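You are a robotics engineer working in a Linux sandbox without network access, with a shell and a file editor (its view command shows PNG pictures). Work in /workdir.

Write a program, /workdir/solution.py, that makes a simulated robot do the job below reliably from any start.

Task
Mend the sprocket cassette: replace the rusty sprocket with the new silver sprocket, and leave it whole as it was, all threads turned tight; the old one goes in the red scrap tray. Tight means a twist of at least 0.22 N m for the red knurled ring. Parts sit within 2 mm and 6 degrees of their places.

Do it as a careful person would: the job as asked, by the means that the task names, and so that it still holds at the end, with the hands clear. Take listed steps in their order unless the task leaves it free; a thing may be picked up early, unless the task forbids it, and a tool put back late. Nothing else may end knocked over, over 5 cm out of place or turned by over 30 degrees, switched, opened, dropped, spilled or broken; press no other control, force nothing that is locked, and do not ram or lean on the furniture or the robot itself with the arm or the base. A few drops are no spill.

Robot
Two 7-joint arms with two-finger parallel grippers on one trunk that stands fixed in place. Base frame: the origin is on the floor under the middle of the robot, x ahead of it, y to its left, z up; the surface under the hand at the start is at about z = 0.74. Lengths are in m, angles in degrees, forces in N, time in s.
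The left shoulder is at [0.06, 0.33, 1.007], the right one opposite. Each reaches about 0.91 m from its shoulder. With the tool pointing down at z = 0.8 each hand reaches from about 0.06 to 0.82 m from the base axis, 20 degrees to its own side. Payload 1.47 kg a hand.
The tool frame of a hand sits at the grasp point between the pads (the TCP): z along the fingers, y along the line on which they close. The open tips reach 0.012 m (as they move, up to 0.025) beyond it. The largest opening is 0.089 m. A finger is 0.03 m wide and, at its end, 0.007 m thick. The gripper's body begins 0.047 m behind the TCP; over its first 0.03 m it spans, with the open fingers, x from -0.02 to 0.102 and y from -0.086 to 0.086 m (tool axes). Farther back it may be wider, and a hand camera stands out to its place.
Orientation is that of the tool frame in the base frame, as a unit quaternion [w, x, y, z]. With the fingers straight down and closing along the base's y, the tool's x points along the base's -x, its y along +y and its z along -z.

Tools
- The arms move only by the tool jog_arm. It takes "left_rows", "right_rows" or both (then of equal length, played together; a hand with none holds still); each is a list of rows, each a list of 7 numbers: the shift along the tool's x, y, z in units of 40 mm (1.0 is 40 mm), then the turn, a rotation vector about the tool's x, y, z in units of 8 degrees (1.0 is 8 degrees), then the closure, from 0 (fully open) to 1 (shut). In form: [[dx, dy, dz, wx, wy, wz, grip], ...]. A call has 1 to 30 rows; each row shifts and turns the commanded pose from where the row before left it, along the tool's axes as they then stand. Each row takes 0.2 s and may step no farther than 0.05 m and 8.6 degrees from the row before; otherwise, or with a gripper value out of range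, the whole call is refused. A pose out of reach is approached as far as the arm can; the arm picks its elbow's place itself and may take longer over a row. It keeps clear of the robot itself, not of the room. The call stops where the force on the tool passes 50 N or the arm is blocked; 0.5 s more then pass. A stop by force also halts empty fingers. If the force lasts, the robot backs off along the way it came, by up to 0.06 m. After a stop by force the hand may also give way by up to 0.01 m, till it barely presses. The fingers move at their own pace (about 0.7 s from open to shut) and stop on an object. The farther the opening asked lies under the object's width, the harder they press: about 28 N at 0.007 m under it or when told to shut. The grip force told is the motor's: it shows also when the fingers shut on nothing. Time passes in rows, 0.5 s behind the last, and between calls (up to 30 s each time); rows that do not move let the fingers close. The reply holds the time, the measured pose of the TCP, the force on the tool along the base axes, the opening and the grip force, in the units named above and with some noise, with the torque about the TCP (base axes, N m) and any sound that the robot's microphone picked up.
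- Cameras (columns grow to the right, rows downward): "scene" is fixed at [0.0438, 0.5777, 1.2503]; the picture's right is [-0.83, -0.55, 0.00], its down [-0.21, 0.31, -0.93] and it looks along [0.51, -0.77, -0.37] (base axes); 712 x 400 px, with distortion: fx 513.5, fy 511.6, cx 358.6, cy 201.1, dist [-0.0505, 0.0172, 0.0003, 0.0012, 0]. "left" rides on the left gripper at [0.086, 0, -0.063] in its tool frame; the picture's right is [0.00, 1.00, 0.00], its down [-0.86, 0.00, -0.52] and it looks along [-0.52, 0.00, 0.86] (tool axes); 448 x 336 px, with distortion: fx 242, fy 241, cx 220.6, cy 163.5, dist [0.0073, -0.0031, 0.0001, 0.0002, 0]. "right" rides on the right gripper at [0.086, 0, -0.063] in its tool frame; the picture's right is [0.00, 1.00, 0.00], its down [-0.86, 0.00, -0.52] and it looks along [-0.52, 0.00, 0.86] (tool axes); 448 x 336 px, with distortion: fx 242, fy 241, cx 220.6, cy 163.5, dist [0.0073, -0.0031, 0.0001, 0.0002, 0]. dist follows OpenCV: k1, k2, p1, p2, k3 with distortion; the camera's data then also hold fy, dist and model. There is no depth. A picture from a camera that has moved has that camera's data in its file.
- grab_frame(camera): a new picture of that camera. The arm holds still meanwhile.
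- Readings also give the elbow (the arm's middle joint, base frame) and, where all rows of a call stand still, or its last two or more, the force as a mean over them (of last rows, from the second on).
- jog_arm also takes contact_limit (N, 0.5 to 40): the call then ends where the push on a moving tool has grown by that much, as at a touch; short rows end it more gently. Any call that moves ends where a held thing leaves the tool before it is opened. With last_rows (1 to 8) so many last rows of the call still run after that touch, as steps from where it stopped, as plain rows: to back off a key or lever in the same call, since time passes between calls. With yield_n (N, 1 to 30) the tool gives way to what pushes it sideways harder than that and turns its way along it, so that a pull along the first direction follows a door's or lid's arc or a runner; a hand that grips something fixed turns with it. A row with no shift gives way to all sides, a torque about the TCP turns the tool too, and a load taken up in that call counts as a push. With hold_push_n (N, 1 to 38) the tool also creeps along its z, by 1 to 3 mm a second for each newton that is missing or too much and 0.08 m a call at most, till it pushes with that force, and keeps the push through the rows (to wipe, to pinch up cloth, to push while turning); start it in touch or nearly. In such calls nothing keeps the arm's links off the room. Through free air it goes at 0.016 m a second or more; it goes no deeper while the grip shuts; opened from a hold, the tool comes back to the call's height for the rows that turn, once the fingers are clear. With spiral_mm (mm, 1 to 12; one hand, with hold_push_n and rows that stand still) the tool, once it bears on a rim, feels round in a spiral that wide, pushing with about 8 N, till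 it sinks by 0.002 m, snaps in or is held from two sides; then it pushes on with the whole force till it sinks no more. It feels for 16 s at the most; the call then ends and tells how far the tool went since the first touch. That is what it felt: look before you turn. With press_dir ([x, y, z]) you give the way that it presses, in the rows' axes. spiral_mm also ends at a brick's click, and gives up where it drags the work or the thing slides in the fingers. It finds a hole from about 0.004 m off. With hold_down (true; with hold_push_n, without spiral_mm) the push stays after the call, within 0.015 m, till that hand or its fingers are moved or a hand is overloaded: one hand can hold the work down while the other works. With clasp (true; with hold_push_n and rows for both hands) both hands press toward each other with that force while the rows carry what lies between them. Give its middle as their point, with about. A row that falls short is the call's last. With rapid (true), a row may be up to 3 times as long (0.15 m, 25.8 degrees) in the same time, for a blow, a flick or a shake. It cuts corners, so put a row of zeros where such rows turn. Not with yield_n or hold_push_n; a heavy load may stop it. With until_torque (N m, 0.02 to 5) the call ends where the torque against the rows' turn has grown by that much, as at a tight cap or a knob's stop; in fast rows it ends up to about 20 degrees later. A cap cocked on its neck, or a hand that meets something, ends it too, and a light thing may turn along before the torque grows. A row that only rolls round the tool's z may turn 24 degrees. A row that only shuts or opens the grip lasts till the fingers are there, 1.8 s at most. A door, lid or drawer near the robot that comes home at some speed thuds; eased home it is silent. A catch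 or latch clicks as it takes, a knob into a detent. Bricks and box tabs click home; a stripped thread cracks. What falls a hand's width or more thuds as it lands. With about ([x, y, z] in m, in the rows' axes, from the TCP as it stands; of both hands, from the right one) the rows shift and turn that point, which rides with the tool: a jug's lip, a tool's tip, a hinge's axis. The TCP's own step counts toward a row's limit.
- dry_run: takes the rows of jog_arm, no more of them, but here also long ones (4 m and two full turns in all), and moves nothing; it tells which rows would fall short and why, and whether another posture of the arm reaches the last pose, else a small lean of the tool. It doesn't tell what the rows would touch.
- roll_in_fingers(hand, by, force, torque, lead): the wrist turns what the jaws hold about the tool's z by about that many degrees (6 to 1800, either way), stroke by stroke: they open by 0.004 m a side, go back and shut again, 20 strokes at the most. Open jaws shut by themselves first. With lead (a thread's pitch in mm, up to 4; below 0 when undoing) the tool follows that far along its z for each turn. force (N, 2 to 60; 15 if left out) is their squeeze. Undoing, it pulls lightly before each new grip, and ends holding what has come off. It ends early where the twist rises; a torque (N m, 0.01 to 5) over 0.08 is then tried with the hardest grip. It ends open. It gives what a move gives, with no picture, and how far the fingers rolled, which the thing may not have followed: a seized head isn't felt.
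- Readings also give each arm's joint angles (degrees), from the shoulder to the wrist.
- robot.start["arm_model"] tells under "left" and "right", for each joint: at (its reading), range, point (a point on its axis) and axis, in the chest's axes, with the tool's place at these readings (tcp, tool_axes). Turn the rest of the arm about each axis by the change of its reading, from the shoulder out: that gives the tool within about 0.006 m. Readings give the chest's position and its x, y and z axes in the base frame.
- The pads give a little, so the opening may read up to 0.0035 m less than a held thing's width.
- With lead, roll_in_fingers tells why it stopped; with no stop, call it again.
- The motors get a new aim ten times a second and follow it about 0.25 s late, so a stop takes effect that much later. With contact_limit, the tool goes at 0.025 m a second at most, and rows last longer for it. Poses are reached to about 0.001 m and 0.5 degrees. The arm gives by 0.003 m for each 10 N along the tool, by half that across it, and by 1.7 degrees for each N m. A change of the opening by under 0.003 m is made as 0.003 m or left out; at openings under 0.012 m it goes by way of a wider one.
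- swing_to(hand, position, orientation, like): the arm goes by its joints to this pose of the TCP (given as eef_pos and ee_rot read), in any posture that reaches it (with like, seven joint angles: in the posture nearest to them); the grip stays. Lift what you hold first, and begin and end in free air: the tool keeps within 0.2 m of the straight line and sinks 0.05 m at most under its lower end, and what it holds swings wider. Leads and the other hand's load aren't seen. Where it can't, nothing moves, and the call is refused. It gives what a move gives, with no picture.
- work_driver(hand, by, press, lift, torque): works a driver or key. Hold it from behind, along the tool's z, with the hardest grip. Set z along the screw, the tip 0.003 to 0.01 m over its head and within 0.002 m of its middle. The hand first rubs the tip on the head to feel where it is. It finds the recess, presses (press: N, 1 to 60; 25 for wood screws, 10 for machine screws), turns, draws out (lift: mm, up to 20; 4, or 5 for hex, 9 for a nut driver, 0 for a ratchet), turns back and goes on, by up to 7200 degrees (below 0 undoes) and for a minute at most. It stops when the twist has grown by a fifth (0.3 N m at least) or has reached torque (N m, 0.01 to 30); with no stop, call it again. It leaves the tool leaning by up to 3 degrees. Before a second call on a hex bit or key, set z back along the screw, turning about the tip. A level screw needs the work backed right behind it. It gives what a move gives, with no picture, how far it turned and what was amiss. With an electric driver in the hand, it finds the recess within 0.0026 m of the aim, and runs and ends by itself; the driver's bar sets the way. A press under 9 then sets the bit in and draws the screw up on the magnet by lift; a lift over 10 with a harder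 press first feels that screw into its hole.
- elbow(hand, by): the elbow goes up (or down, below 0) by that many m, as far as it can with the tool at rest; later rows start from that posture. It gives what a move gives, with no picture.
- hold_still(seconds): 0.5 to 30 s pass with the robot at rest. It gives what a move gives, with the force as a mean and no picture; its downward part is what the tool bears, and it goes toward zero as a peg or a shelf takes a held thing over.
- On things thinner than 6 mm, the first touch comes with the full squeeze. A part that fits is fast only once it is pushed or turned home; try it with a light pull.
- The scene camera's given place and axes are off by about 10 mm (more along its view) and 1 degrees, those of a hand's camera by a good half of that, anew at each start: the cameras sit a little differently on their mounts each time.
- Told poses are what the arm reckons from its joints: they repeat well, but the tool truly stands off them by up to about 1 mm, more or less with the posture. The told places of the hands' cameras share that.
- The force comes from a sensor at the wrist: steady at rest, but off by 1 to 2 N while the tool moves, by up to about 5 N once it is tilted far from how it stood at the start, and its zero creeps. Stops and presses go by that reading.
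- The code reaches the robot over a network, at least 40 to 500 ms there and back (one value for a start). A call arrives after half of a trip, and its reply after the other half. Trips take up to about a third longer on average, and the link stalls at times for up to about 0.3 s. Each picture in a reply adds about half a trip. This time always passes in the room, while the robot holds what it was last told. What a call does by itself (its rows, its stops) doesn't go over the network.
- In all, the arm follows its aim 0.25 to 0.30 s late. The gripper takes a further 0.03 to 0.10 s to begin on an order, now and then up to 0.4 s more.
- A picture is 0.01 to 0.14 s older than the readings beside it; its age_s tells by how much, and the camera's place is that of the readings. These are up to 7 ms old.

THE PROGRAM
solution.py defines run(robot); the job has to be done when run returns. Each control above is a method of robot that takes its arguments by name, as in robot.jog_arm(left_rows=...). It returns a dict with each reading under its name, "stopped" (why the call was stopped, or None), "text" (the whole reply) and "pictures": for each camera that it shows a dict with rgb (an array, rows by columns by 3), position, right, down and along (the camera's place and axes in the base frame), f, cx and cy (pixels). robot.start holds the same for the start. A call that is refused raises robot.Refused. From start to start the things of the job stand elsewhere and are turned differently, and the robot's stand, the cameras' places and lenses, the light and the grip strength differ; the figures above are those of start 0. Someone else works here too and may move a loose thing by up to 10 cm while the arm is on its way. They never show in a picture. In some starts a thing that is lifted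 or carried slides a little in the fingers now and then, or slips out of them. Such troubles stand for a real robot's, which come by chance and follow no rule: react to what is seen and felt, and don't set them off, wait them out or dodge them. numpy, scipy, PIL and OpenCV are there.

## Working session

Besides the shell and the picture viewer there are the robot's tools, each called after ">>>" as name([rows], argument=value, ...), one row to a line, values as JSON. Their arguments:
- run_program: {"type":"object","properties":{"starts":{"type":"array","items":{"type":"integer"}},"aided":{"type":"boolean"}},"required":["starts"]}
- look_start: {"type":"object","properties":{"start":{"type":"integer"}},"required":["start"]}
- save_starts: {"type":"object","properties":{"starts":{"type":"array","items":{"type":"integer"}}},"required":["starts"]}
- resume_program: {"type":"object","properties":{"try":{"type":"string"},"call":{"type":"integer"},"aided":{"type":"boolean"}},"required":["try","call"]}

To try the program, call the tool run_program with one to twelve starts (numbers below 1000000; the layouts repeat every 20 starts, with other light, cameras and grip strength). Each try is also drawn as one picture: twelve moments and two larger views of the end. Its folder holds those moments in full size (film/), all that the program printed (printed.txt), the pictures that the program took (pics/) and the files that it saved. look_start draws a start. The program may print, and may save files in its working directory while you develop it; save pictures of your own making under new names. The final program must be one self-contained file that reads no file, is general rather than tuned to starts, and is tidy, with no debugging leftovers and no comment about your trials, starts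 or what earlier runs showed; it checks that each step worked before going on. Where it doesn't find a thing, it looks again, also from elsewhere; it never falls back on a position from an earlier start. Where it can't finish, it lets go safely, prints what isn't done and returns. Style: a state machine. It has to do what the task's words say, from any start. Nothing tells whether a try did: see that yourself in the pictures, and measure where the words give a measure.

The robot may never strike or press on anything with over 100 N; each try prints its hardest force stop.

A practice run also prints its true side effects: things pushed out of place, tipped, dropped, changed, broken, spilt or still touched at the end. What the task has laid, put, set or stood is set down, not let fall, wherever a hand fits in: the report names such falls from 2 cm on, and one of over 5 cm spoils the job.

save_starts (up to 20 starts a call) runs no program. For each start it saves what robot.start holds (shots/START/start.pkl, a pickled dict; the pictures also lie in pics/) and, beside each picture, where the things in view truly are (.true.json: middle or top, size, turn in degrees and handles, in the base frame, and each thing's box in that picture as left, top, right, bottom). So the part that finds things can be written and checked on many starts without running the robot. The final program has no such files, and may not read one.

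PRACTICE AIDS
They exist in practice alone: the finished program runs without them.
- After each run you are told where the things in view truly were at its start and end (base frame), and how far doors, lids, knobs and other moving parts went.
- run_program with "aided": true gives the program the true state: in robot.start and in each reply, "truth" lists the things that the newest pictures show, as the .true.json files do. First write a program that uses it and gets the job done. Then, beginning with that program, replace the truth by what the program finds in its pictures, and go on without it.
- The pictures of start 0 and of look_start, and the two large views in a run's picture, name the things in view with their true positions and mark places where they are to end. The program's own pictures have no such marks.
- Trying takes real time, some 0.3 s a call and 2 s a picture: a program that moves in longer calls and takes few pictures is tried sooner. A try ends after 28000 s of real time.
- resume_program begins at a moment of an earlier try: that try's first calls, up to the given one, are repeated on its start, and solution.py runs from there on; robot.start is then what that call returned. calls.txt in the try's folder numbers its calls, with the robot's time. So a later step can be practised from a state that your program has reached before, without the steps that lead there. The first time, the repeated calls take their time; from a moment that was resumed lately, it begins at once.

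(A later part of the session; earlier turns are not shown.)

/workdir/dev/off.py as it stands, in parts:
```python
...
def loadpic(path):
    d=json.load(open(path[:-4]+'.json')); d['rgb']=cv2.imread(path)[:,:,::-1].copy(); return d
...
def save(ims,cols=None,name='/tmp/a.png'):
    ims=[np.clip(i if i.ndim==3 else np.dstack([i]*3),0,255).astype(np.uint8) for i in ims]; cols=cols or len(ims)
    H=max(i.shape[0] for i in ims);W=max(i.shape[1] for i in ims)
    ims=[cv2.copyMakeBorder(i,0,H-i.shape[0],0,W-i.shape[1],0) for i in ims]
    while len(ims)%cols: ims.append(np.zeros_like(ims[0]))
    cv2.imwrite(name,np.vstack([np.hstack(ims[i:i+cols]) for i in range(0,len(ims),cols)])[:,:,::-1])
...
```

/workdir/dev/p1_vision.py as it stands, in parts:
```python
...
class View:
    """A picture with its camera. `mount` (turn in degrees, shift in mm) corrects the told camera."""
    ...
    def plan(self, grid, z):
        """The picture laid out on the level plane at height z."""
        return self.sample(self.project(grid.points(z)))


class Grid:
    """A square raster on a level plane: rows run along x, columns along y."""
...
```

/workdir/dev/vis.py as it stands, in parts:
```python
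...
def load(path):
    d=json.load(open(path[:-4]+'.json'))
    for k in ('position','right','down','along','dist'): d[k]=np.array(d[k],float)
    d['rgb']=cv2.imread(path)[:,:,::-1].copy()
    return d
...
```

View /tmp/a.png

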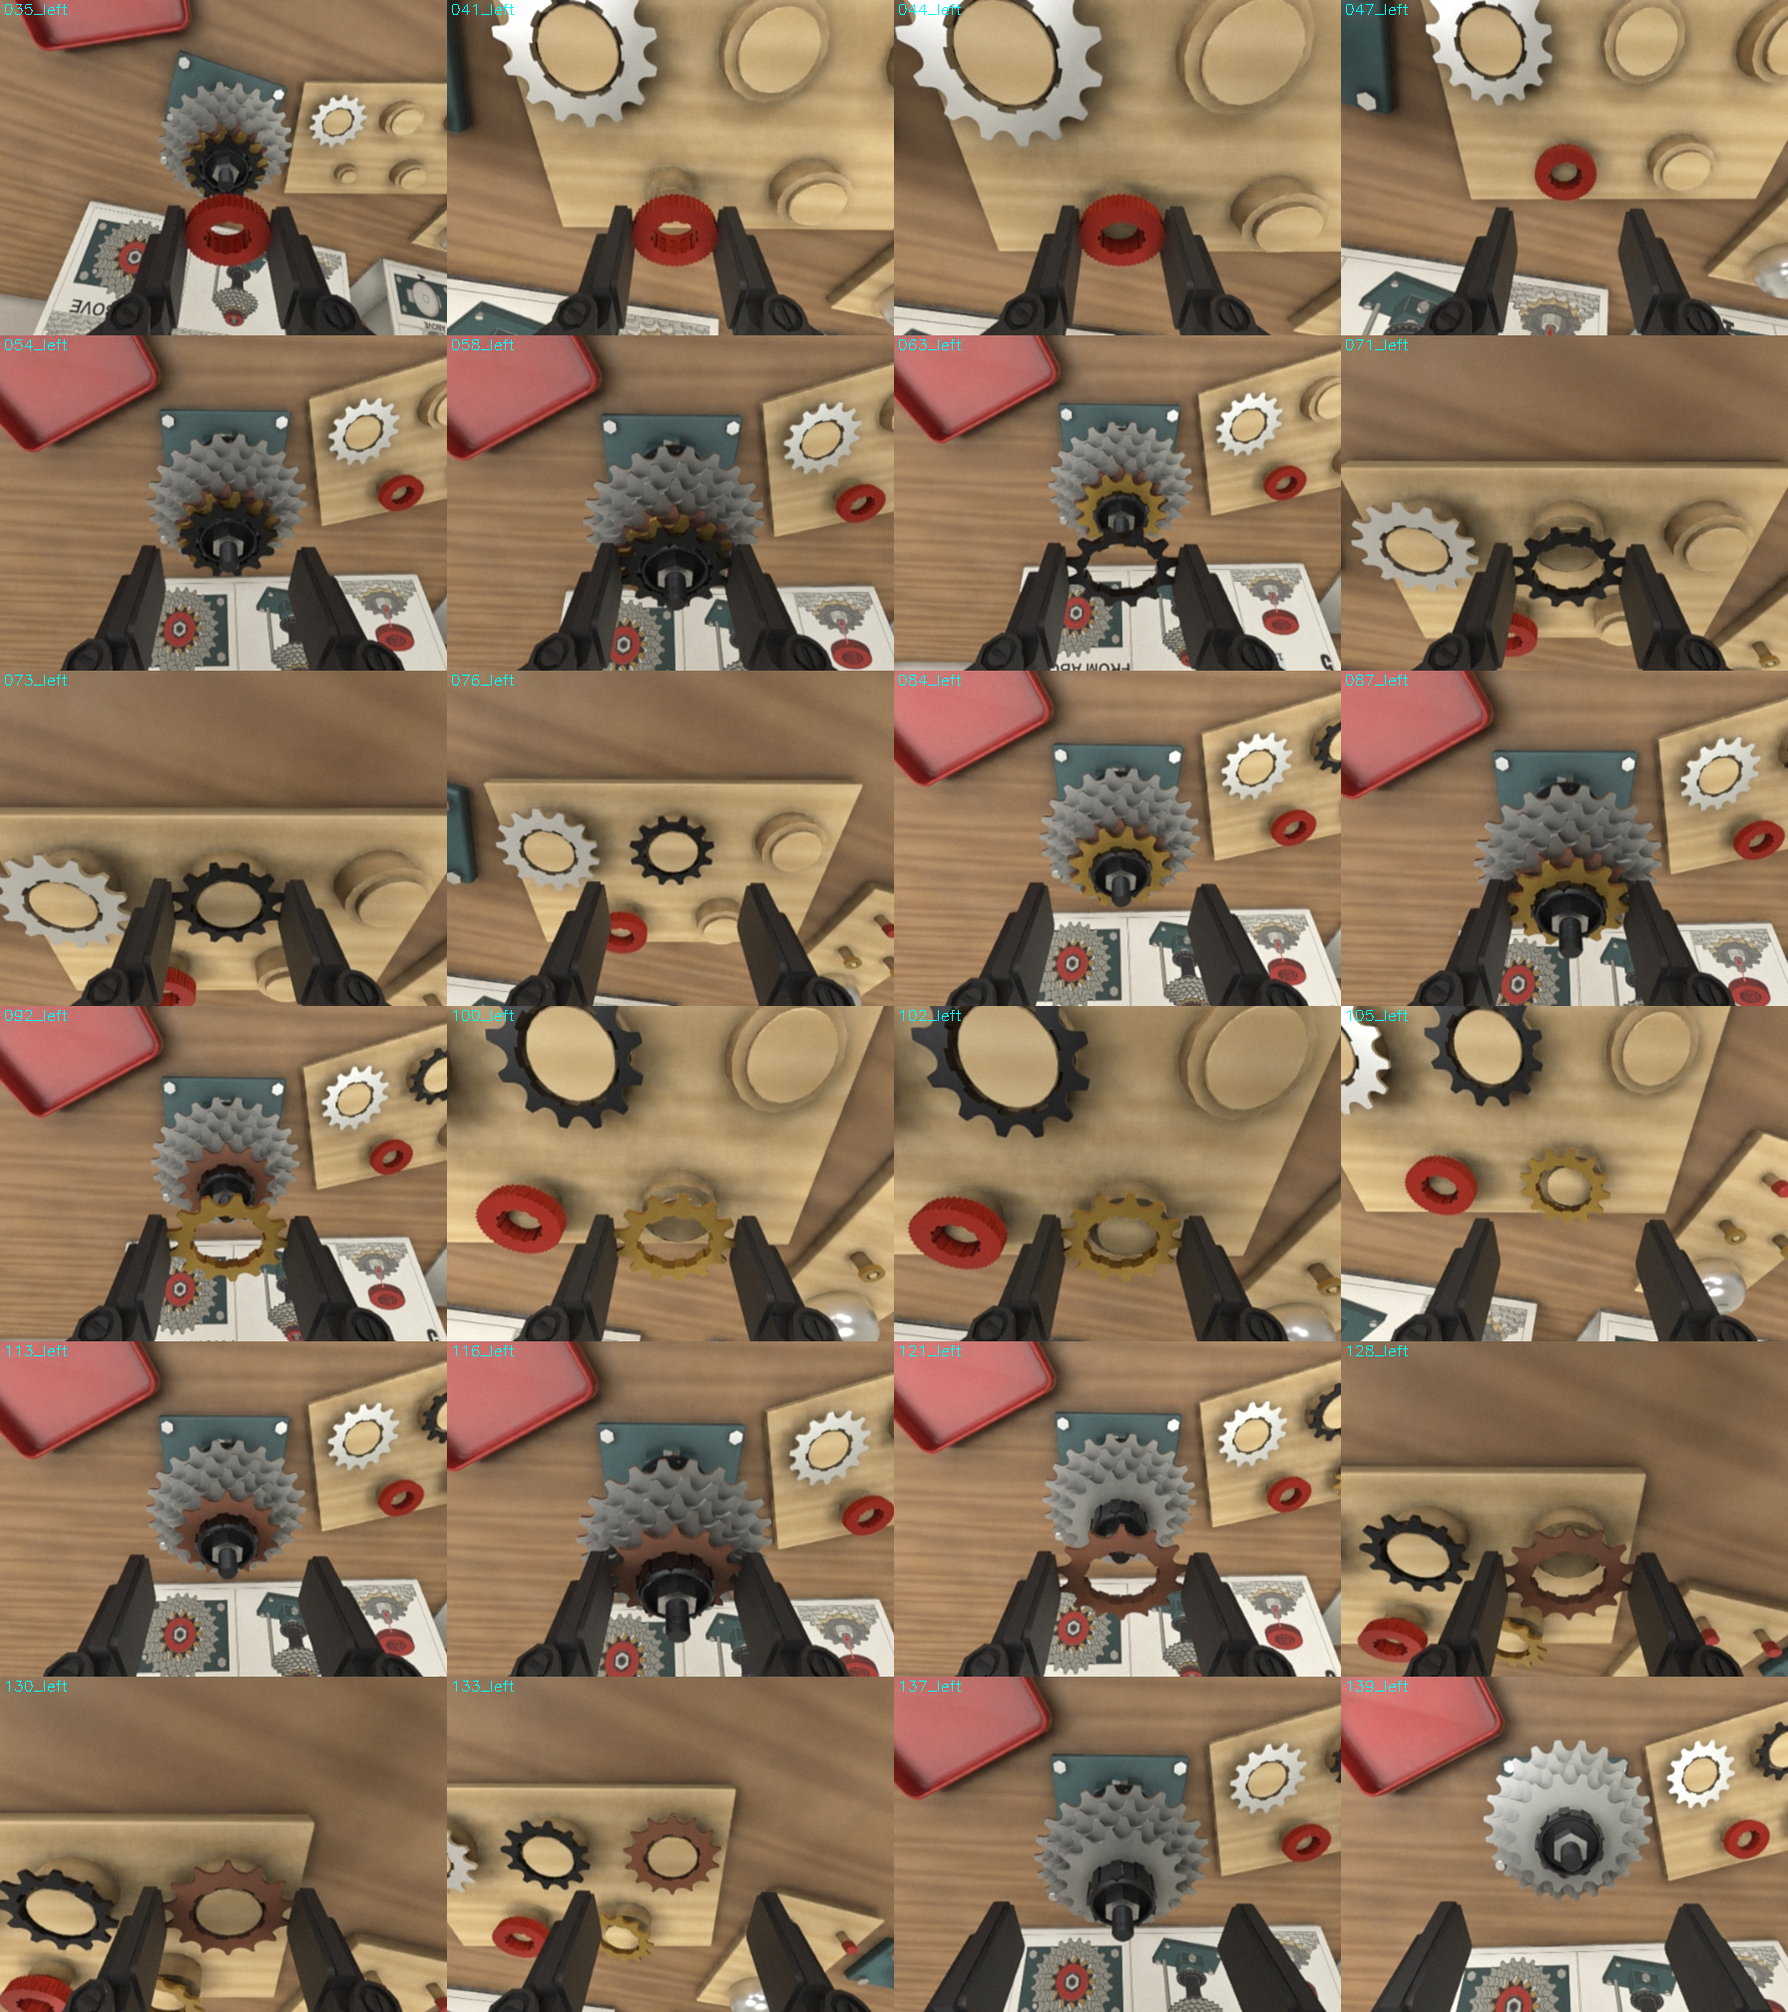

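```bash
cd /workdir; cat dev/e6.py; cat runs/008_start0/printed.txt | cut -c1-220 | head -70
```

```text
def shift(b,h,d,step=0.002,**k):
    p,y,l=b.pose(h); R=tool_R(y,l); d=np.array(d,float); n=max(1,int(math.ceil(np.linalg.norm(d)/step)))
    return b.jog(h,[[*map(float,R.T@d/n/0.04),0,0,0,b.grip[h]]]*n,**k)
def run(robot):
    b=B(robot); h='left'; b.grip[h]=cl(0.052); g=b.grip[h]
    c=np.array([0.53,-0.07,0])
    for dx,dy,dyaw in [(0,0,0),(0,0,0),(1,0,0),(0,1,0),(-1,0,0),(0,-1,0),(0,0,3),(0,0,-3),(0,2,0),(2,0,0),(0,0,6),(0,0,-6),(0,0,12),(0,0,20),(0,0,0)]:
        b.go(h,at(c+np.array([dx,dy,0])/1000,0.914),dyaw,step=0.004); b.show(h,f'--{dx},{dy},{dyaw}')
        shift(b,h,[0,0,-0.023],contact_limit=5); b.show(h,'   end'); b.pic(h); tr(b,'rusty sprocket')
        p=b.pose(h)[0]
        shift(b,h,[0,0,0.914-p[2]],step=0.004)
--0,0,0 t 330.0 [ 0.5302 -0.0697  0.9143] yaw 0.11 [-0.11  0.11] F [0.0, 0.1, -0.7] T [0.0, 0.0, 0.0] gap 0.0595 gf 27.1 
   end t 333.1 [ 0.5303 -0.0699  0.8938] yaw -0.34 [ 0.11 -0.  ] F [-0.5, 1.4, 3.2] T [0.14, -0.07, 0.05] gap 0.0595 gf 27.4 
   truth rusty sprocket [0.53, -0.07, 0.875] -90.0 0 [0.872, 0.877]
--0,0,0 t 336.4 [ 0.53   -0.0701  0.9138] yaw 0.11 [0. 0.] F [-0.1, 0.2, -0.5] T [-0.01, -0.03, 0.0] gap 0.0595 gf 26.9 
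   end t 339.8 [ 0.5307 -0.0698  0.8938] yaw 0.11 [0. 0.] F [-0.2, -0.1, 0.2] T [0.02, -0.04, 0.01] gap 0.0595 gf 27.0 stopped in row 12 (left hand): the force on the tool changed by as muc
   truth rusty sprocket [0.53, -0.07, 0.875] -90.0 0 [0.872, 0.877]
--1,0,0 t 343.1 [ 0.5311 -0.0708  0.9138] yaw 0.11 [0. 0.] F [0.0, -0.1, -0.5] T [0.01, -0.01, 0.0] gap 0.0595 gf 27.3 
   end t 346.4 [ 0.531  -0.0697  0.8937] yaw 0.11 [0. 0.] F [0.0, -0.4, 0.2] T [0.06, -0.01, 0.0] gap 0.0595 gf 27.1 stopped in row 12 (left hand): the force on the tool changed by as muc
   truth rusty sprocket [0.53, -0.07, 0.875] -90.0 0 [0.872, 0.877]
--0,1,0 t 349.7 [ 0.5295 -0.0695  0.9141] yaw 0.11 [0. 0.] F [0.1, 0.2, -0.5] T [-0.03, 0.0, 0.0] gap 0.0595 gf 27.2 
   end t 352.8 [ 0.5305 -0.0698  0.8935] yaw 0.11 [0. 0.] F [-0.6, 0.5, 2.9] T [0.1, 0.01, 0.02] gap 0.0595 gf 27.4 
   truth rusty sprocket [0.53, -0.07, 0.875] -90.0 0 [0.872, 0.877]
---1,0,0 t 356.1 [ 0.5289 -0.07    0.9141] yaw 0.11 [0. 0.] F [0.0, 0.1, -0.4] T [-0.01, -0.01, -0.02] gap 0.0595 gf 27.1 
   end t 359.5 [ 0.5302 -0.0698  0.8935] yaw -0.23 [ 0.11 -0.23] F [2.3, 0.7, 0.5] T [0.07, -0.11, 0.02] gap 0.0595 gf 27.6 stopped in row 12 (left hand): the force on the tool changed by as muc
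   truth rusty sprocket [0.53, -0.07, 0.875] -90.0 0 [0.872, 0.877]
--0,-1,0 t 362.9 [ 0.5303 -0.0708  0.9139] yaw -0.23 [ 0.11 -0.11] F [-0.2, -0.2, -0.6] T [0.03, -0.03, -0.01] gap 0.0595 gf 27.3 
   end t 366.3 [ 0.5307 -0.0701  0.8933] yaw -0.23 [ 0.11 -0.11] F [0.3, 0.3, 0.3] T [-0.03, 0.01, 0.01] gap 0.0595 gf 27.9 stopped in row 12 (left hand): the force on the tool changed by as muc
   truth rusty sprocket [0.53, -0.07, 0.874] -90.0 0 [0.872, 0.877]
--0,0,3 t 369.6 [ 0.5301 -0.0696  0.9141] yaw 2.98 [ 0.12 -0.11] F [-0.4, 0.0, -0.5] T [0.01, -0.06, 0.0] gap 0.0595 gf 27.9 
   end t 371.9 [ 0.5308 -0.0697  0.905 ] yaw 2.98 [ 0.12 -0.11] F [0.2, -0.1, 0.5] T [0.0, -0.02, 0.0] gap 0.0595 gf 27.6 stopped in row 8 (left hand): the force on the tool changed by as much
   truth rusty sprocket [0.53, -0.07, 0.886] -87.0 0 [0.883, 0.889]
--0,0,-3 t 374.6 [ 0.5296 -0.0699  0.9138] yaw -2.75 [-0.11  0.23] F [0.0, 0.1, -0.5] T [-0.02, -0.01, 0.01] gap 0.0595 gf 27.4 
   end t 376.9 [ 0.5305 -0.0697  0.9047] yaw -2.75 [-0.11  0.23] F [0.4, 0.1, 0.3] T [0.01, -0.02, 0.01] gap 0.0595 gf 27.3 stopped in row 8 (left hand): the force on the tool changed by as much
   truth rusty sprocket [0.53, -0.07, 0.886] -93.0 1 [0.883, 0.889]
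--0,2,0 t 379.8 [ 0.5302 -0.068   0.9134] yaw -0.00 [-0.11  0.23] F [0.1, 0.1, -0.4] T [0.0, 0.01, 0.0] gap 0.0595 gf 27.6 
   end t 382.9 [ 0.5305 -0.0694  0.8936] yaw -0.00 [-0.23  0.11] F [1.7, -2.1, 2.6] T [-0.05, 0.0, 0.02] gap 0.0595 gf 26.8 
   truth rusty sprocket [0.53, -0.069, 0.875] -90.0 1 [0.872, 0.878]
--2,0,0 t 386.5 [ 0.5319 -0.0705  0.9141] yaw 0.00 [ 0.23 -0.23] F [0.2, 0.1, -0.2] T [-0.02, 0.02, 0.01] gap 0.0595 gf 27.1 
   end t 388.7 [ 0.5318 -0.07    0.9052] yaw 0.00 [ 0.23 -0.23] F [0.2, 0.0, 0.3] T [-0.01, 0.01, 0.01] gap 0.0595 gf 27.9 stopped in row 7 (left hand): the force on the tool changed by as much
   truth rusty sprocket [0.531, -0.07, 0.886] -90.0 5 [0.882, 0.891]
--0,0,6 t 391.4 [ 0.5304 -0.0698  0.9137] yaw 5.84 [0.11 0.01] F [-0.7, 0.1, -0.4] T [0.0, -0.11, 0.01] gap 0.0595 gf 27.5 
   end t 393.6 [ 0.5308 -0.0701  0.9055] yaw 5.84 [0.11 0.12] F [0.2, -0.1, 0.2] T [-0.02, -0.05, 0.0] gap 0.0595 gf 27.5 stopped in row 8 (left hand): the force on the tool changed by as much
   truth rusty sprocket [0.53, -0.07, 0.887] -84.0 2 [0.883, 0.891]
--0,0,-6 t 396.6 [ 0.5301 -0.0703  0.9139] yaw -5.50 [ 0.11 -0.01] F [0.0, 0.0, -0.5] T [-0.01, 0.0, 0.0] gap 0.0595 gf 27.2 
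   end t 398.9 [ 0.5307 -0.0698  0.9054] yaw -5.84 [ 0.1  -0.23] F [0.2, 0.2, -0.1] T [-0.05, -0.02, 0.01] gap 0.0595 gf 27.5 stopped in row 8 (left hand): the force on the tool changed by as much
   truth rusty sprocket [0.53, -0.07, 0.887] -96.0 1 [0.884, 0.89]
--0,0,12 t 402.0 [ 0.5297 -0.0702  0.9139] yaw 12.05 [-0.15  0.33] F [-0.1, 0.0, -0.4] T [0.0, -0.02, 0.01] gap 0.0595 gf 27.1 
   end t 404.1 [ 0.5298 -0.0705  0.9073] yaw 12.05 [-0.15  0.33] F [-0.3, 0.2, 0.4] T [-0.01, -0.06, 0.02] gap 0.0595 gf 26.9 stopped in row 7 (left hand): the force on the tool changed by as much
   truth rusty sprocket [0.529, -0.071, 0.889] -78.0 1 [0.886, 0.892]
--0,0,20 t 406.8 [ 0.5297 -0.0693  0.9135] yaw 19.70 [ 0.04 -0.23] F [-0.3, 0.3, -0.5] T [-0.03, -0.05, 0.01] gap 0.0595 gf 27.4 
   end t 409.0 [ 0.5303 -0.0695  0.9062] yaw 19.70 [ 0.04 -0.23] F [0.0, 0.3, 0.2] T [-0.04, -0.02, 0.02] gap 0.0595 gf 27.3 stopped in row 8 (left hand): the force on the tool changed by as much
   truth rusty sprocket [0.53, -0.07, 0.888] -70.0 1 [0.885, 0.891]
--0,0,0 t 412.0 [ 0.5299 -0.0708  0.914 ] yaw 0.11 [-0.11  0.34] F [0.0, -0.3, -0.4] T [0.03, -0.01, 0.01] gap 0.0595 gf 27.5 
   end t 415.2 [ 0.5305 -0.07    0.8933] yaw -0.23 [0.   0.11] F [0.6, 2.2, 3.2] T [0.01, -0.02, 0.03] gap 0.0595 gf 27.9 
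   truth rusty sprocket [0.53, -0.07, 0.875] -90.0 1 [0.872, 0.878]
```

```bash
cd /workdir; cat dev/e7.py; cat runs/009_start0/printed.txt | cut -c1-200 | head -60; cat dev/e8.py; cat runs/010_start0/printed.txt | cut -c1-240 | head -40
```

```text
def run(robot):
    b=B(robot); h='left'; b.grip[h]=cl(0.033); g=b.grip[h]
    c=np.array([0.5303,-0.0699,0])
    b.go(h,at(c,0.945),140); b.go(h,at(c,0.928),140); b.show(h)
    shift(b,h,[0,0,-0.02],contact_limit=4); b.show(h,'down'); b.pic(h); tr(b,'red knurled ring')
    for i in range(20):
        rep=twist(b,h,-150,-0.00106*150/360,until_torque=0.15); b.show(h,f'stroke {i}'); b.pic(h); tr(b,'red knurled ring')
        if rep['stopped']: extra(rep); break
        b.setgrip(h,cl(0.048)); twist(b,h,150); b.setgrip(h,g)
    b.still(h); b.show(h,'still')
    for i in range(14):
        twist(b,h,-2); b.still(h,2); b.show(h,'tight'); b.pic(h); tr(b,'red knurled ring')
        if abs(b.last['left_torque'][2])>0.6: break
    b.setgrip(h,cl(0.048)); b.setgrip(h,g)
    for i in range(10):
        twist(b,h,1.5); b.still(h,2); b.show(h,'loose'); b.pic(h); tr(b,'red knurled ring')
 t 227.9 [ 0.5304 -0.0703  0.9282] yaw 139.76 [0.23 0.28] F [-0.1, -0.3, -0.4] T [0.06, -0.02, 0.0] gap 0.04 gf 27.8 
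down t 230.1 [ 0.5303 -0.0699  0.9186] yaw 139.76 [0.29 0.14] F [0.1, -0.5, -0.1] T [0.09, -0.03, 0.01] gap 0.04 gf 27.7 stopped in row 8 (left hand): the force on the tool changed by as much
   truth red knurled ring [0.53, -0.07, 0.895] -133.0 0 [0.888, 0.901]
stroke 0 t 232.7 [ 0.5302 -0.0698  0.918 ] yaw -10.21 [0.26 0.32] F [-0.2, 0.5, -0.2] T [0.0, 0.0, 0.04] gap 0.04 gf 28.3 
   truth red knurled ring [0.53, -0.07, 0.894] 77.0 0 [0.888, 0.901]
stroke 1 t 239.9 [ 0.5299 -0.0696  0.9173] yaw -10.33 [0.13 0.22] F [-0.1, 0.0, 0.2] T [0.07, 0.01, -0.01] gap 0.04 gf 24.8 
   truth red knurled ring [0.53, -0.07, 0.894] -73.0 0 [0.888, 0.9]
stroke 2 t 247.2 [ 0.5296 -0.0696  0.9174] yaw -10.33 [0.25 0.21] F [-3.6, 2.9, 3.1] T [0.04, 0.01, 0.04] gap 0.0395 gf 21.6 
   truth red knurled ring [0.53, -0.07, 0.893] 137.0 0 [0.887, 0.9]
stroke 3 t 254.9 [ 0.5302 -0.0698  0.9156] yaw -10.44 [ 0.11 -0.01] F [-0.1, 0.2, -0.2] T [0.02, -0.04, -0.02] gap 0.0393 gf 21.5 
   truth red knurled ring [0.53, -0.07, 0.893] -12.0 0 [0.887, 0.899]
stroke 4 t 262.1 [ 0.5298 -0.0697  0.9153] yaw -10.55 [ 0.23 -0.02] F [-0.1, 0.5, 1.8] T [0.01, 0.0, 0.0] gap 0.0393 gf 21.5 
   truth red knurled ring [0.53, -0.07, 0.893] -163.0 0 [0.886, 0.899]
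stroke 5 t 269.2 [ 0.5301 -0.0697  0.914 ] yaw -10.44 [ 0.11 -0.01] F [0.2, 0.0, -0.1] T [0.03, 0.02, 0.0] gap 0.0395 gf 21.4 
   truth red knurled ring [0.53, -0.07, 0.892] 47.0 0 [0.886, 0.898]
stroke 6 t 276.5 [ 0.5299 -0.0698  0.9132] yaw -10.55 [ 0.23 -0.02] F [-0.3, 0.6, -0.2] T [-0.01, -0.04, -0.02] gap 0.04 gf 21.8 
   truth red knurled ring [0.53, -0.07, 0.892] -104.0 0 [0.885, 0.898]
stroke 7 t 283.8 [ 0.5296 -0.0698  0.9127] yaw -10.44 [0.13 0.22] F [-2.2, 2.1, 0.3] T [0.06, 0.09, 0.03] gap 0.04 gf 24.7 
   truth red knurled ring [0.53, -0.07, 0.891] 107.0 0 [0.885, 0.897]
stroke 8 t 290.9 [ 0.53   -0.0697  0.9119] yaw -10.44 [ 0.22 -0.13] F [0.0, 0.6, 1.9] T [0.04, -0.01, 0.01] gap 0.0395 gf 21.6 
   truth red knurled ring [0.53, -0.07, 0.891] -43.0 0 [0.885, 0.897]
stroke 9 t 298.0 [ 0.5303 -0.0696  0.9112] yaw -10.10 [0.14 0.33] F [-0.6, 0.4, 1.8] T [0.04, 0.04, 0.03] gap 0.0393 gf 21.7 
   truth red knurled ring [0.53, -0.07, 0.89] 168.0 0 [0.884, 0.897]
stroke 10 t 305.9 [ 0.5299 -0.0695  0.911 ] yaw -10.21 [ 0.11 -0.01] F [-0.5, 0.6, 2.4] T [0.05, -0.08, 0.01] gap 0.0393 gf 21.6 
   truth red knurled ring [0.53, -0.07, 0.89] 17.0 0 [0.884, 0.896]
stroke 11 t 313.9 [ 0.5298 -0.0695  0.911 ] yaw -10.10 [0.12 0.1 ] F [-2.0, 2.9, 4.3] T [0.03, 0.08, 0.04] gap 0.0395 gf 21.7 
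   truth red knurled ring [0.53, -0.07, 0.889] -133.0 0 [0.883, 0.896]
stroke 12 t 323.2 [ 0.5299 -0.0697  0.911 ] yaw -9.98 [0.12 0.1 ] F [-2.7, 4.0, 6.5] T [0.0, 0.06, 0.06] gap 0.04 gf 21.5 
   truth red knurled ring [0.53, -0.07, 0.889] 77.0 0 [0.883, 0.895]
stroke 13 t 331.5 [ 0.5293 -0.0696  0.911 ] yaw -9.76 [ 0.11 -0.01] F [-4.2, 4.9, 8.4] T [0.05, 0.06, 0.08] gap 0.04 gf 26.4 
   truth red knurled ring [0.53, -0.07, 0.889] -72.0 0 [0.882, 0.895]
stroke 14 t 339.0 [ 0.5294 -0.0715  0.9111] yaw 74.15 [0. 0.] F [-0.1, 0.4, 2.1] T [-0.03, -0.03, -0.09] gap 0.0393 gf 25.1 stopped in row 5 (left hand): the torque grew by the amount asked; the
   truth red knurled ring [0.53, -0.07, 0.888] -132.0 0 [0.882, 0.895]
   >> stopped in row 5 (left hand): the torque grew by the amount asked; the commanded pose is now the measured one
still t 340.6 [ 0.5294 -0.0715  0.911 ] yaw 73.90 [0. 0.] F [-1.4, 0.4, 0.1] T [-0.12, -0.28, 0.03] gap 0.0387 gf 25.1 
tight t 342.6 [ 0.5294 -0.0714  0.9111] yaw 71.77 [0. 0.] F [-0.1, 0.0, 0.1] T [0.12, 0.31, 0.0] gap 0.0387 gf 24.9 
   truth red knurled ring [0.53, -0.07, 0.888] -134.0 0 [0.882, 0.895]
tight t 345.0 [ 0.5293 -0.0714  0.9111] yaw 70.05 [0. 0.] F [-0.5, -0.4, -1.3] T [-0.09, -0.24, 0.15] gap 0.0387 gf 24.3 
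   truth red knurled ring [0.53, -0.07, 0.888] -136.0 0 [0.882, 0.895]
tight t 347.3 [ 0.5293 -0.0713  0.9111] yaw 68.24 [0. 0.] F [0.1, -0.2, -0.5] T [0.06, 0.13, 0.22] gap 0.0387 gf 25.3 
   truth red knurled ring [0.53, -0.07, 0.888] -137.0 0 [0.882, 0.895]
tight t 349.6 [ 0.5292 -0.0713  0.9111] yaw 66.33 [0. 0.] F [0.1, -0.6, -1.1] T [-0.06, -0.16, 0.32] gap 0.0393 gf 25.0 
   truth red knurled ring [0.53, -0.07, 0.888] -138.0 0 [0.882, 0.895]
tight t 351.9 [ 0.5292 -0.0712  0.9111] yaw 64.17 [0. 0.] F [-0.7, 0.5, 0.2] T [0.0, -0.08, 0.3] gap 0.0393 gf 25.7 
   truth red knurled ring [0.53, -0.07, 0.888] -140.0 0 [0.882, 0.895]
tight t 354.2 [ 0.5292 -0.0712  0.9111] yaw 62.42 [0.1  0.06] F [-3.6, 3.6, 1.5] T [0.0, -0.09, 0.36] gap 0.0393 gf 25.3 
   truth red knurled ring [0.53, -0.07, 0.888] -141.0 0 [0.882, 0.895]
tight t 356.5 [ 0.5291 -0.0712  0.9111] yaw 60.26 [0.2  0.12] F [-3.4, 2.9, 0.8] T [-0.17, -0.18, 0.41] gap 0.0393 gf 25.3 
   truth red knurled ring [0.53, -0.07, 0.888] -142.0 0 [0.882, 0.895]
tight t 358.8 [ 0.5291 -0.0712  0.9111] yaw 58.51 [0.2  0.11] F [-3.0, 1.9, -0.2] T [-0.17, -0.23, 0.35] gap 0.0395 gf 25.9 
   truth red knurled ring [0.53, -0.07, 0.888] -143.0 0 [0.882, 0.895]
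tight t 361.1 [ 0.5289 -0.0712  0.9111] yaw 56.46 [0.1  0.05] F [-2.2, 2.2, 0.2] T [0.19, 0.23, 0.26] gap 0.0395 gf 25.8 
   truth red knurled ring [0.53, -0.07, 0.888] -145.0 0 [0.882, 0.895]
tight t 363.4 [ 0.5289 -0.0713  0.9111] yaw 54.26 [0.15 0.21] F [-3.6, 3.7, 0.7] T [-0.07, -0.09, 0.37] gap 0.0395 gf 26.2 
   truth red knurled ring [0.53, -0.07, 0.888] -147.0 0 [0.882, 0.895]
tight t 365.8 [ 0.5288 -0.0716  0.9112] yaw 52.21 [0.1  0.05] F [-3.5, 3.0, 1.5] T [0.24, 0.29, 0.23] gap 0.0395 gf 25.9 
   truth red knurled ring [0.53, -0.07, 0.888] -147.0 0 [0.882, 0.895]
tight t 368.2 [ 0.5285 -0.0716  0.9111] yaw 50.05 [-0.05  0.1 ] F [-5.1, 3.5, 1.9] T [0.1, 0.07, 0.32] gap 0.0395 gf 26.8 
   truth red knurled ring [0.53, -0.07, 0.888] -147.0 0 [0.882, 0.895]
tight t 370.6 [ 0.5285 -0.0717  0.9112] yaw 48.41 [0.12 0.3 ] F [-4.8, 4.0, 1.8] T [0.1, 0.15, 0.23] gap 0.04 gf 26.7 
def tq(b,h,n=6):
    v=[]
    for i in range(n):
        b.upd(b.r.hold_still(seconds=0.5)); v.append(b.last[h+'_torque'][2])
    return v
def run(robot):
    b=B(robot); h='left'; b.grip[h]=cl(0.033); g=b.grip[h]
    c=np.array([0.5301,-0.0698,0])
    b.setgrip(h,cl(0.048)); b.go(h,at(c,0.9125),140); b.setgrip(h,g); b.show(h)
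    rep=b.upd(robot.roll_in_fingers(hand=h,by=360,force=30,lead=1.0,torque=0.3)); b.show(h,'roll'); extra(rep); tr(b,'red knurled ring')
    b.setgrip(h,cl(0.048)); b.go(h,at(c,0.9125),100); b.setgrip(h,1); b.show(h)
    rep=b.upd(robot.hold_still(seconds=1)); extra(rep)
    for i in range(10):
        rep=twist(b,h,-1.5); extra(rep); v=tq(b,h); print('tight',round(b.pose(h)[1],1),v,round(np.mean(v),3),b.last['left_finger_gap'],b.last['left_finger_force'],b.truth['red knurled ring']['yaw'])
    b.setgrip(h,cl(0.048)); b.go(h,at(c,0.9125),100); b.setgrip(h,1); b.show(h)
    for i in range(14):
        rep=twist(b,h,1.5); extra(rep); v=tq(b,h,4); print('loose',round(b.pose(h)[1],1),v,round(np.mean(v),3),b.last['left_finger_gap'],b.last['left_finger_force'],b.truth['red knurled ring']['yaw'])
 t 339.1 [ 0.5303 -0.0698  0.9111] yaw 139.87 [0.19 0.18] F [-0.6, 0.0, 4.5] T [0.07, 0.01, -0.04] gap 0.0395 gf 21.4 
roll t 354.9 [ 0.5301 -0.0695  0.9112] yaw 99.98 [0.07 0.09] F [0.0, 0.2, -0.3] T [-0.02, 0.0, 0.0] gap 0.0593 gf 0.1 the twist at the wrist rose to the torque asked for
   >> left_mean force: [-0.17, 0.15, -0.23] | right_mean force: [-0.36, 0.02, 0.0] | fingers rolled: 86.0 | strokes: 3 | stopped: the twist at the wrist rose to the torque asked for
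   truth red knurled ring [0.53, -0.07, 0.888] -157.0 0 [0.882, 0.895]
 t 358.8 [ 0.5302 -0.0694  0.9123] yaw 99.98 [0.07 0.09] F [-0.8, 0.6, 0.8] T [0.02, 0.17, 0.0] gap 0.0387 gf 27.5 
   >> left_mean force: [-0.09, -0.06, 0.21] | right_mean force: [-0.36, 0.0, -0.01]
tight 98.8 [0.31, 0.31, 0.11, 0.01, 0.2, 0.26] 0.2 0.0393 27.7 -157.0
tight 97.4 [0.43, 0.36, 0.31, 0.3, 0.12, 0.23] 0.292 0.0393 28.2 -157.0
tight 95.9 [0.32, 0.38, 0.28, 0.36, 0.21, 0.31] 0.31 0.0395 27.8 -157.0
tight 94.3 [0.26, 0.3, 0.28, 0.14, 0.27, 0.09] 0.223 0.0395 27.8 -157.0
tight 93.0 [0.27, 0.31, 0.05, 0.13, 0.26, 0.06] 0.18 0.0395 27.9 -157.0
tight 91.2 [0.16, 0.15, 0.05, 0.0, 0.12, 0.16] 0.107 0.04 28.2 -157.0
tight 89.7 [0.17, 0.09, 0.21, -0.03, 0.05, 0.07] 0.093 0.04 28.0 -157.0
tight 88.2 [0.21, 0.04, 0.07, 0.08, -0.04, -0.05] 0.052 0.04 28.2 -157.0
tight 86.8 [0.06, 0.09, 0.01, 0.09, 0.06, 0.01] 0.053 0.04 28.0 -157.0
tight 85.2 [0.21, 0.11, 0.12, 0.17, 0.05, 0.04] 0.117 0.04 27.8 -157.0
 t 447.0 [ 0.5303 -0.0704  0.9125] yaw 99.82 [0.16 0.01] F [-0.2, -0.3, -0.2] T [0.01, -0.28, -0.03] gap 0.0387 gf 27.6 
loose 101.0 [-0.3, -0.18, -0.14, -0.24] -0.215 0.0393 27.9 -157.0
loose 102.3 [-0.36, -0.42, -0.37, -0.21] -0.34 0.0393 28.0 -157.0
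loose 103.8 [-0.33, -0.48, -0.35, -0.18] -0.335 0.0393 27.8 -157.0
loose 105.5 [-0.41, -0.31, -0.32, -0.18] -0.305 0.0395 28.0 -157.0
loose 106.8 [-0.4, -0.2, -0.24, -0.18] -0.255 0.0395 27.8 -157.0
loose 108.7 [-0.37, -0.32, -0.31, -0.18] -0.295 0.0395 27.3 -157.0
loose 110.0 [-0.21, -0.15, -0.22, 0.02] -0.14 0.04 28.2 -157.0
loose 111.5 [-0.17, -0.29, -0.22, -0.12] -0.2 0.04 27.4 -157.0
loose 112.8 [-0.18, -0.23, -0.17, -0.19] -0.192 0.04 27.9 -157.0
loose 114.7 [-0.26, -0.2, -0.16, 0.03] -0.148 0.04 27.5 -157.0
loose 116.1 [-0.04, -0.03, -0.14, -0.08] -0.073 0.04 27.7 -157.0
loose 117.5 [-0.19, -0.13, -0.06, -0.04] -0.105 0.0395 28.1 -157.0
loose 119.1 [-0.17, 0.01, 0.05, 0.11] 0.0 0.0395 27.2 -157.0
loose 120.8 [0.01, -0.02, 0.11, 0.09] 0.048 0.0395 27.8 -157.0
```

```bash
cd /workdir; cat > /tmp/t.py <<'E'
for f in ('head','p1_vision','off'): exec(open(f'/workdir/dev/{f}.py').read())
for s in range(20):
    T={}
    for f in glob.glob(f'shots/{s}/pics/*.true.json'):
        d=json.load(open(f))
        for x in (d if isinstance(d,list) else d.get('things',d)): T[x['name']]=x
    g=lambda n,k='centre': np.round(T[n].get(k,T[n].get('top'))[:2],3) if n in T else None
    print(s,g('red knurled ring'),'silver',g('new silver sprocket'),T['new silver sprocket']['yaw'],'board',g('sprocket board'),'tray',g('scrap tray'),T['scrap tray']['yaw'],[k for k in T if k not in ('red knurled ring','new silver sprocket','sprocket board','scrap tray','black sprocket','gold sprocket','rusty sprocket')])
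E
python3 /tmp/t.py; ls runs/002_start0/pics
```

```text
0 [ 0.53 -0.07] silver [0.504 0.053] -73.0 board [0.518 0.137] tray [ 0.445 -0.216] -64.0 ['red scrap tray', 'red peg cap', 'brass striker ring']
1 [0.68 0.08] silver [0.611 0.237] -91.0 board None tray [ 0.572 -0.088] -89.0 ['red scrap tray']
2 [0.58 0.08] silver [0.543 0.233] -99.0 board None tray [ 0.56  -0.144] -99.0 ['red scrap tray']
3 [ 0.48 -0.02] silver [0.365 0.118] -98.0 board [0.413 0.188] tray [ 0.437 -0.208] -79.0 ['red scrap tray']
4 [0.48 0.08] silver [0.463 0.231] -102.0 board None tray [ 0.373 -0.001] -56.0 ['red scrap tray', 'cassette leaflet']
5 [ 0.53 -0.07] silver [0.499 0.057] -92.0 board [0.54  0.131] tray [ 0.485 -0.285] -122.0 ['red peg cap', 'red scrap tray', 'brass striker ring']
6 [ 0.53 -0.07] silver [0.472 0.051] -60.0 board [0.466 0.136] tray [ 0.537 -0.231] -100.0 ['red peg cap', 'brass striker ring']
7 [ 0.58 -0.02] silver [0.579 0.105] -103.0 board [0.633 0.171] tray [ 0.538 -0.169] -106.0 ['red peg cap']
8 [0.63 0.08] silver [0.55  0.197] -65.0 board None tray [ 0.513 -0.038] -58.0 ['red scrap tray']
9 [0.58 0.08] silver [0.571 0.212] -90.0 board [0.609 0.288] tray [ 0.553 -0.106] -76.0 ['red scrap tray', 'red peg cap', 'brass striker ring']
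10 [ 0.63 -0.02] silver [0.6   0.127] -100.0 board None tray [ 0.667 -0.208] -80.0 []
11 [ 0.68 -0.02] silver [0.518 0.093] -127.0 board None tray [ 0.563 -0.119] -85.0 []
12 [ 0.63 -0.02] silver [0.576 0.108] -75.0 board None tray [ 0.671 -0.222] -78.0 []
13 [ 0.58 -0.02] silver [0.419 0.074] -113.0 board [0.484 0.128] tray [ 0.562 -0.241] -119.0 []
14 [0.48 0.03] silver [0.403 0.174] -97.0 board [0.45  0.245] tray [ 0.489 -0.172] -97.0 ['red peg cap', 'brass striker ring']
15 [0.58 0.03] silver [0.528 0.18 ] -100.0 board None tray [ 0.484 -0.158] -66.0 ['red scrap tray']
16 [0.68 0.08] silver [0.63  0.215] -78.0 board None tray [ 0.692 -0.122] -95.0 []
17 [0.48 0.08] silver [0.396 0.207] -78.0 board [0.418 0.289] tray [ 0.485 -0.144] -86.0 ['red peg cap', 'red scrap tray', 'brass striker ring']
18 [0.63 0.08] silver [0.569 0.181] -71.0 board [0.58  0.266] tray [ 0.666 -0.111] -73.0 []
19 [ 0.53 -0.07] silver [0.439 0.056] -82.0 board [0.467 0.136] tray [ 0.546 -0.23 ] -84.0 ['red peg cap', 'brass striker ring', 'red scrap tray']
000_left.json
000_left.png
000_right.json
000_right.png
000_scene.json
000_scene.png
002_left.json
002_left.png
005_left.json
005_left.png
008_left.json
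008_left.png
010_left.json
010_left.png
014_left.json
014_left.png
018_left.json
018_left.png
021_left.json
021_left.png
023_left.json
023_left.png
026_left.json
026_left.png
028_left.json
028_left.png
030_left.json
030_left.png
032_left.json
032_left.png
035_left.json
035_left.png
037_left.json
037_left.png
```

```bash
cd /workdir; cat > /tmp/t.py <<'E'
for f in ('head','p1_vision','off'): exec(open(f'/workdir/dev/{f}.py').read())
ims=[]
for f,c,z in (('runs/002_start0/pics/018_left.png',(0.504,0.053),0.769),('runs/006_start0/pics/044_left.png',(0.504,0.053),0.769),('runs/006_start0/pics/139_left.png',(0.53,-0.07),0.86)):
    v=View(loadpic(f)); g=Grid(c,0.042 if z<0.8 else 0.06,0.00014 if z<0.8 else 0.0002); ims.append(v.plan(g,z)[0])
save(ims)
E
python3 /tmp/t.py
```

```text
(no output)
```

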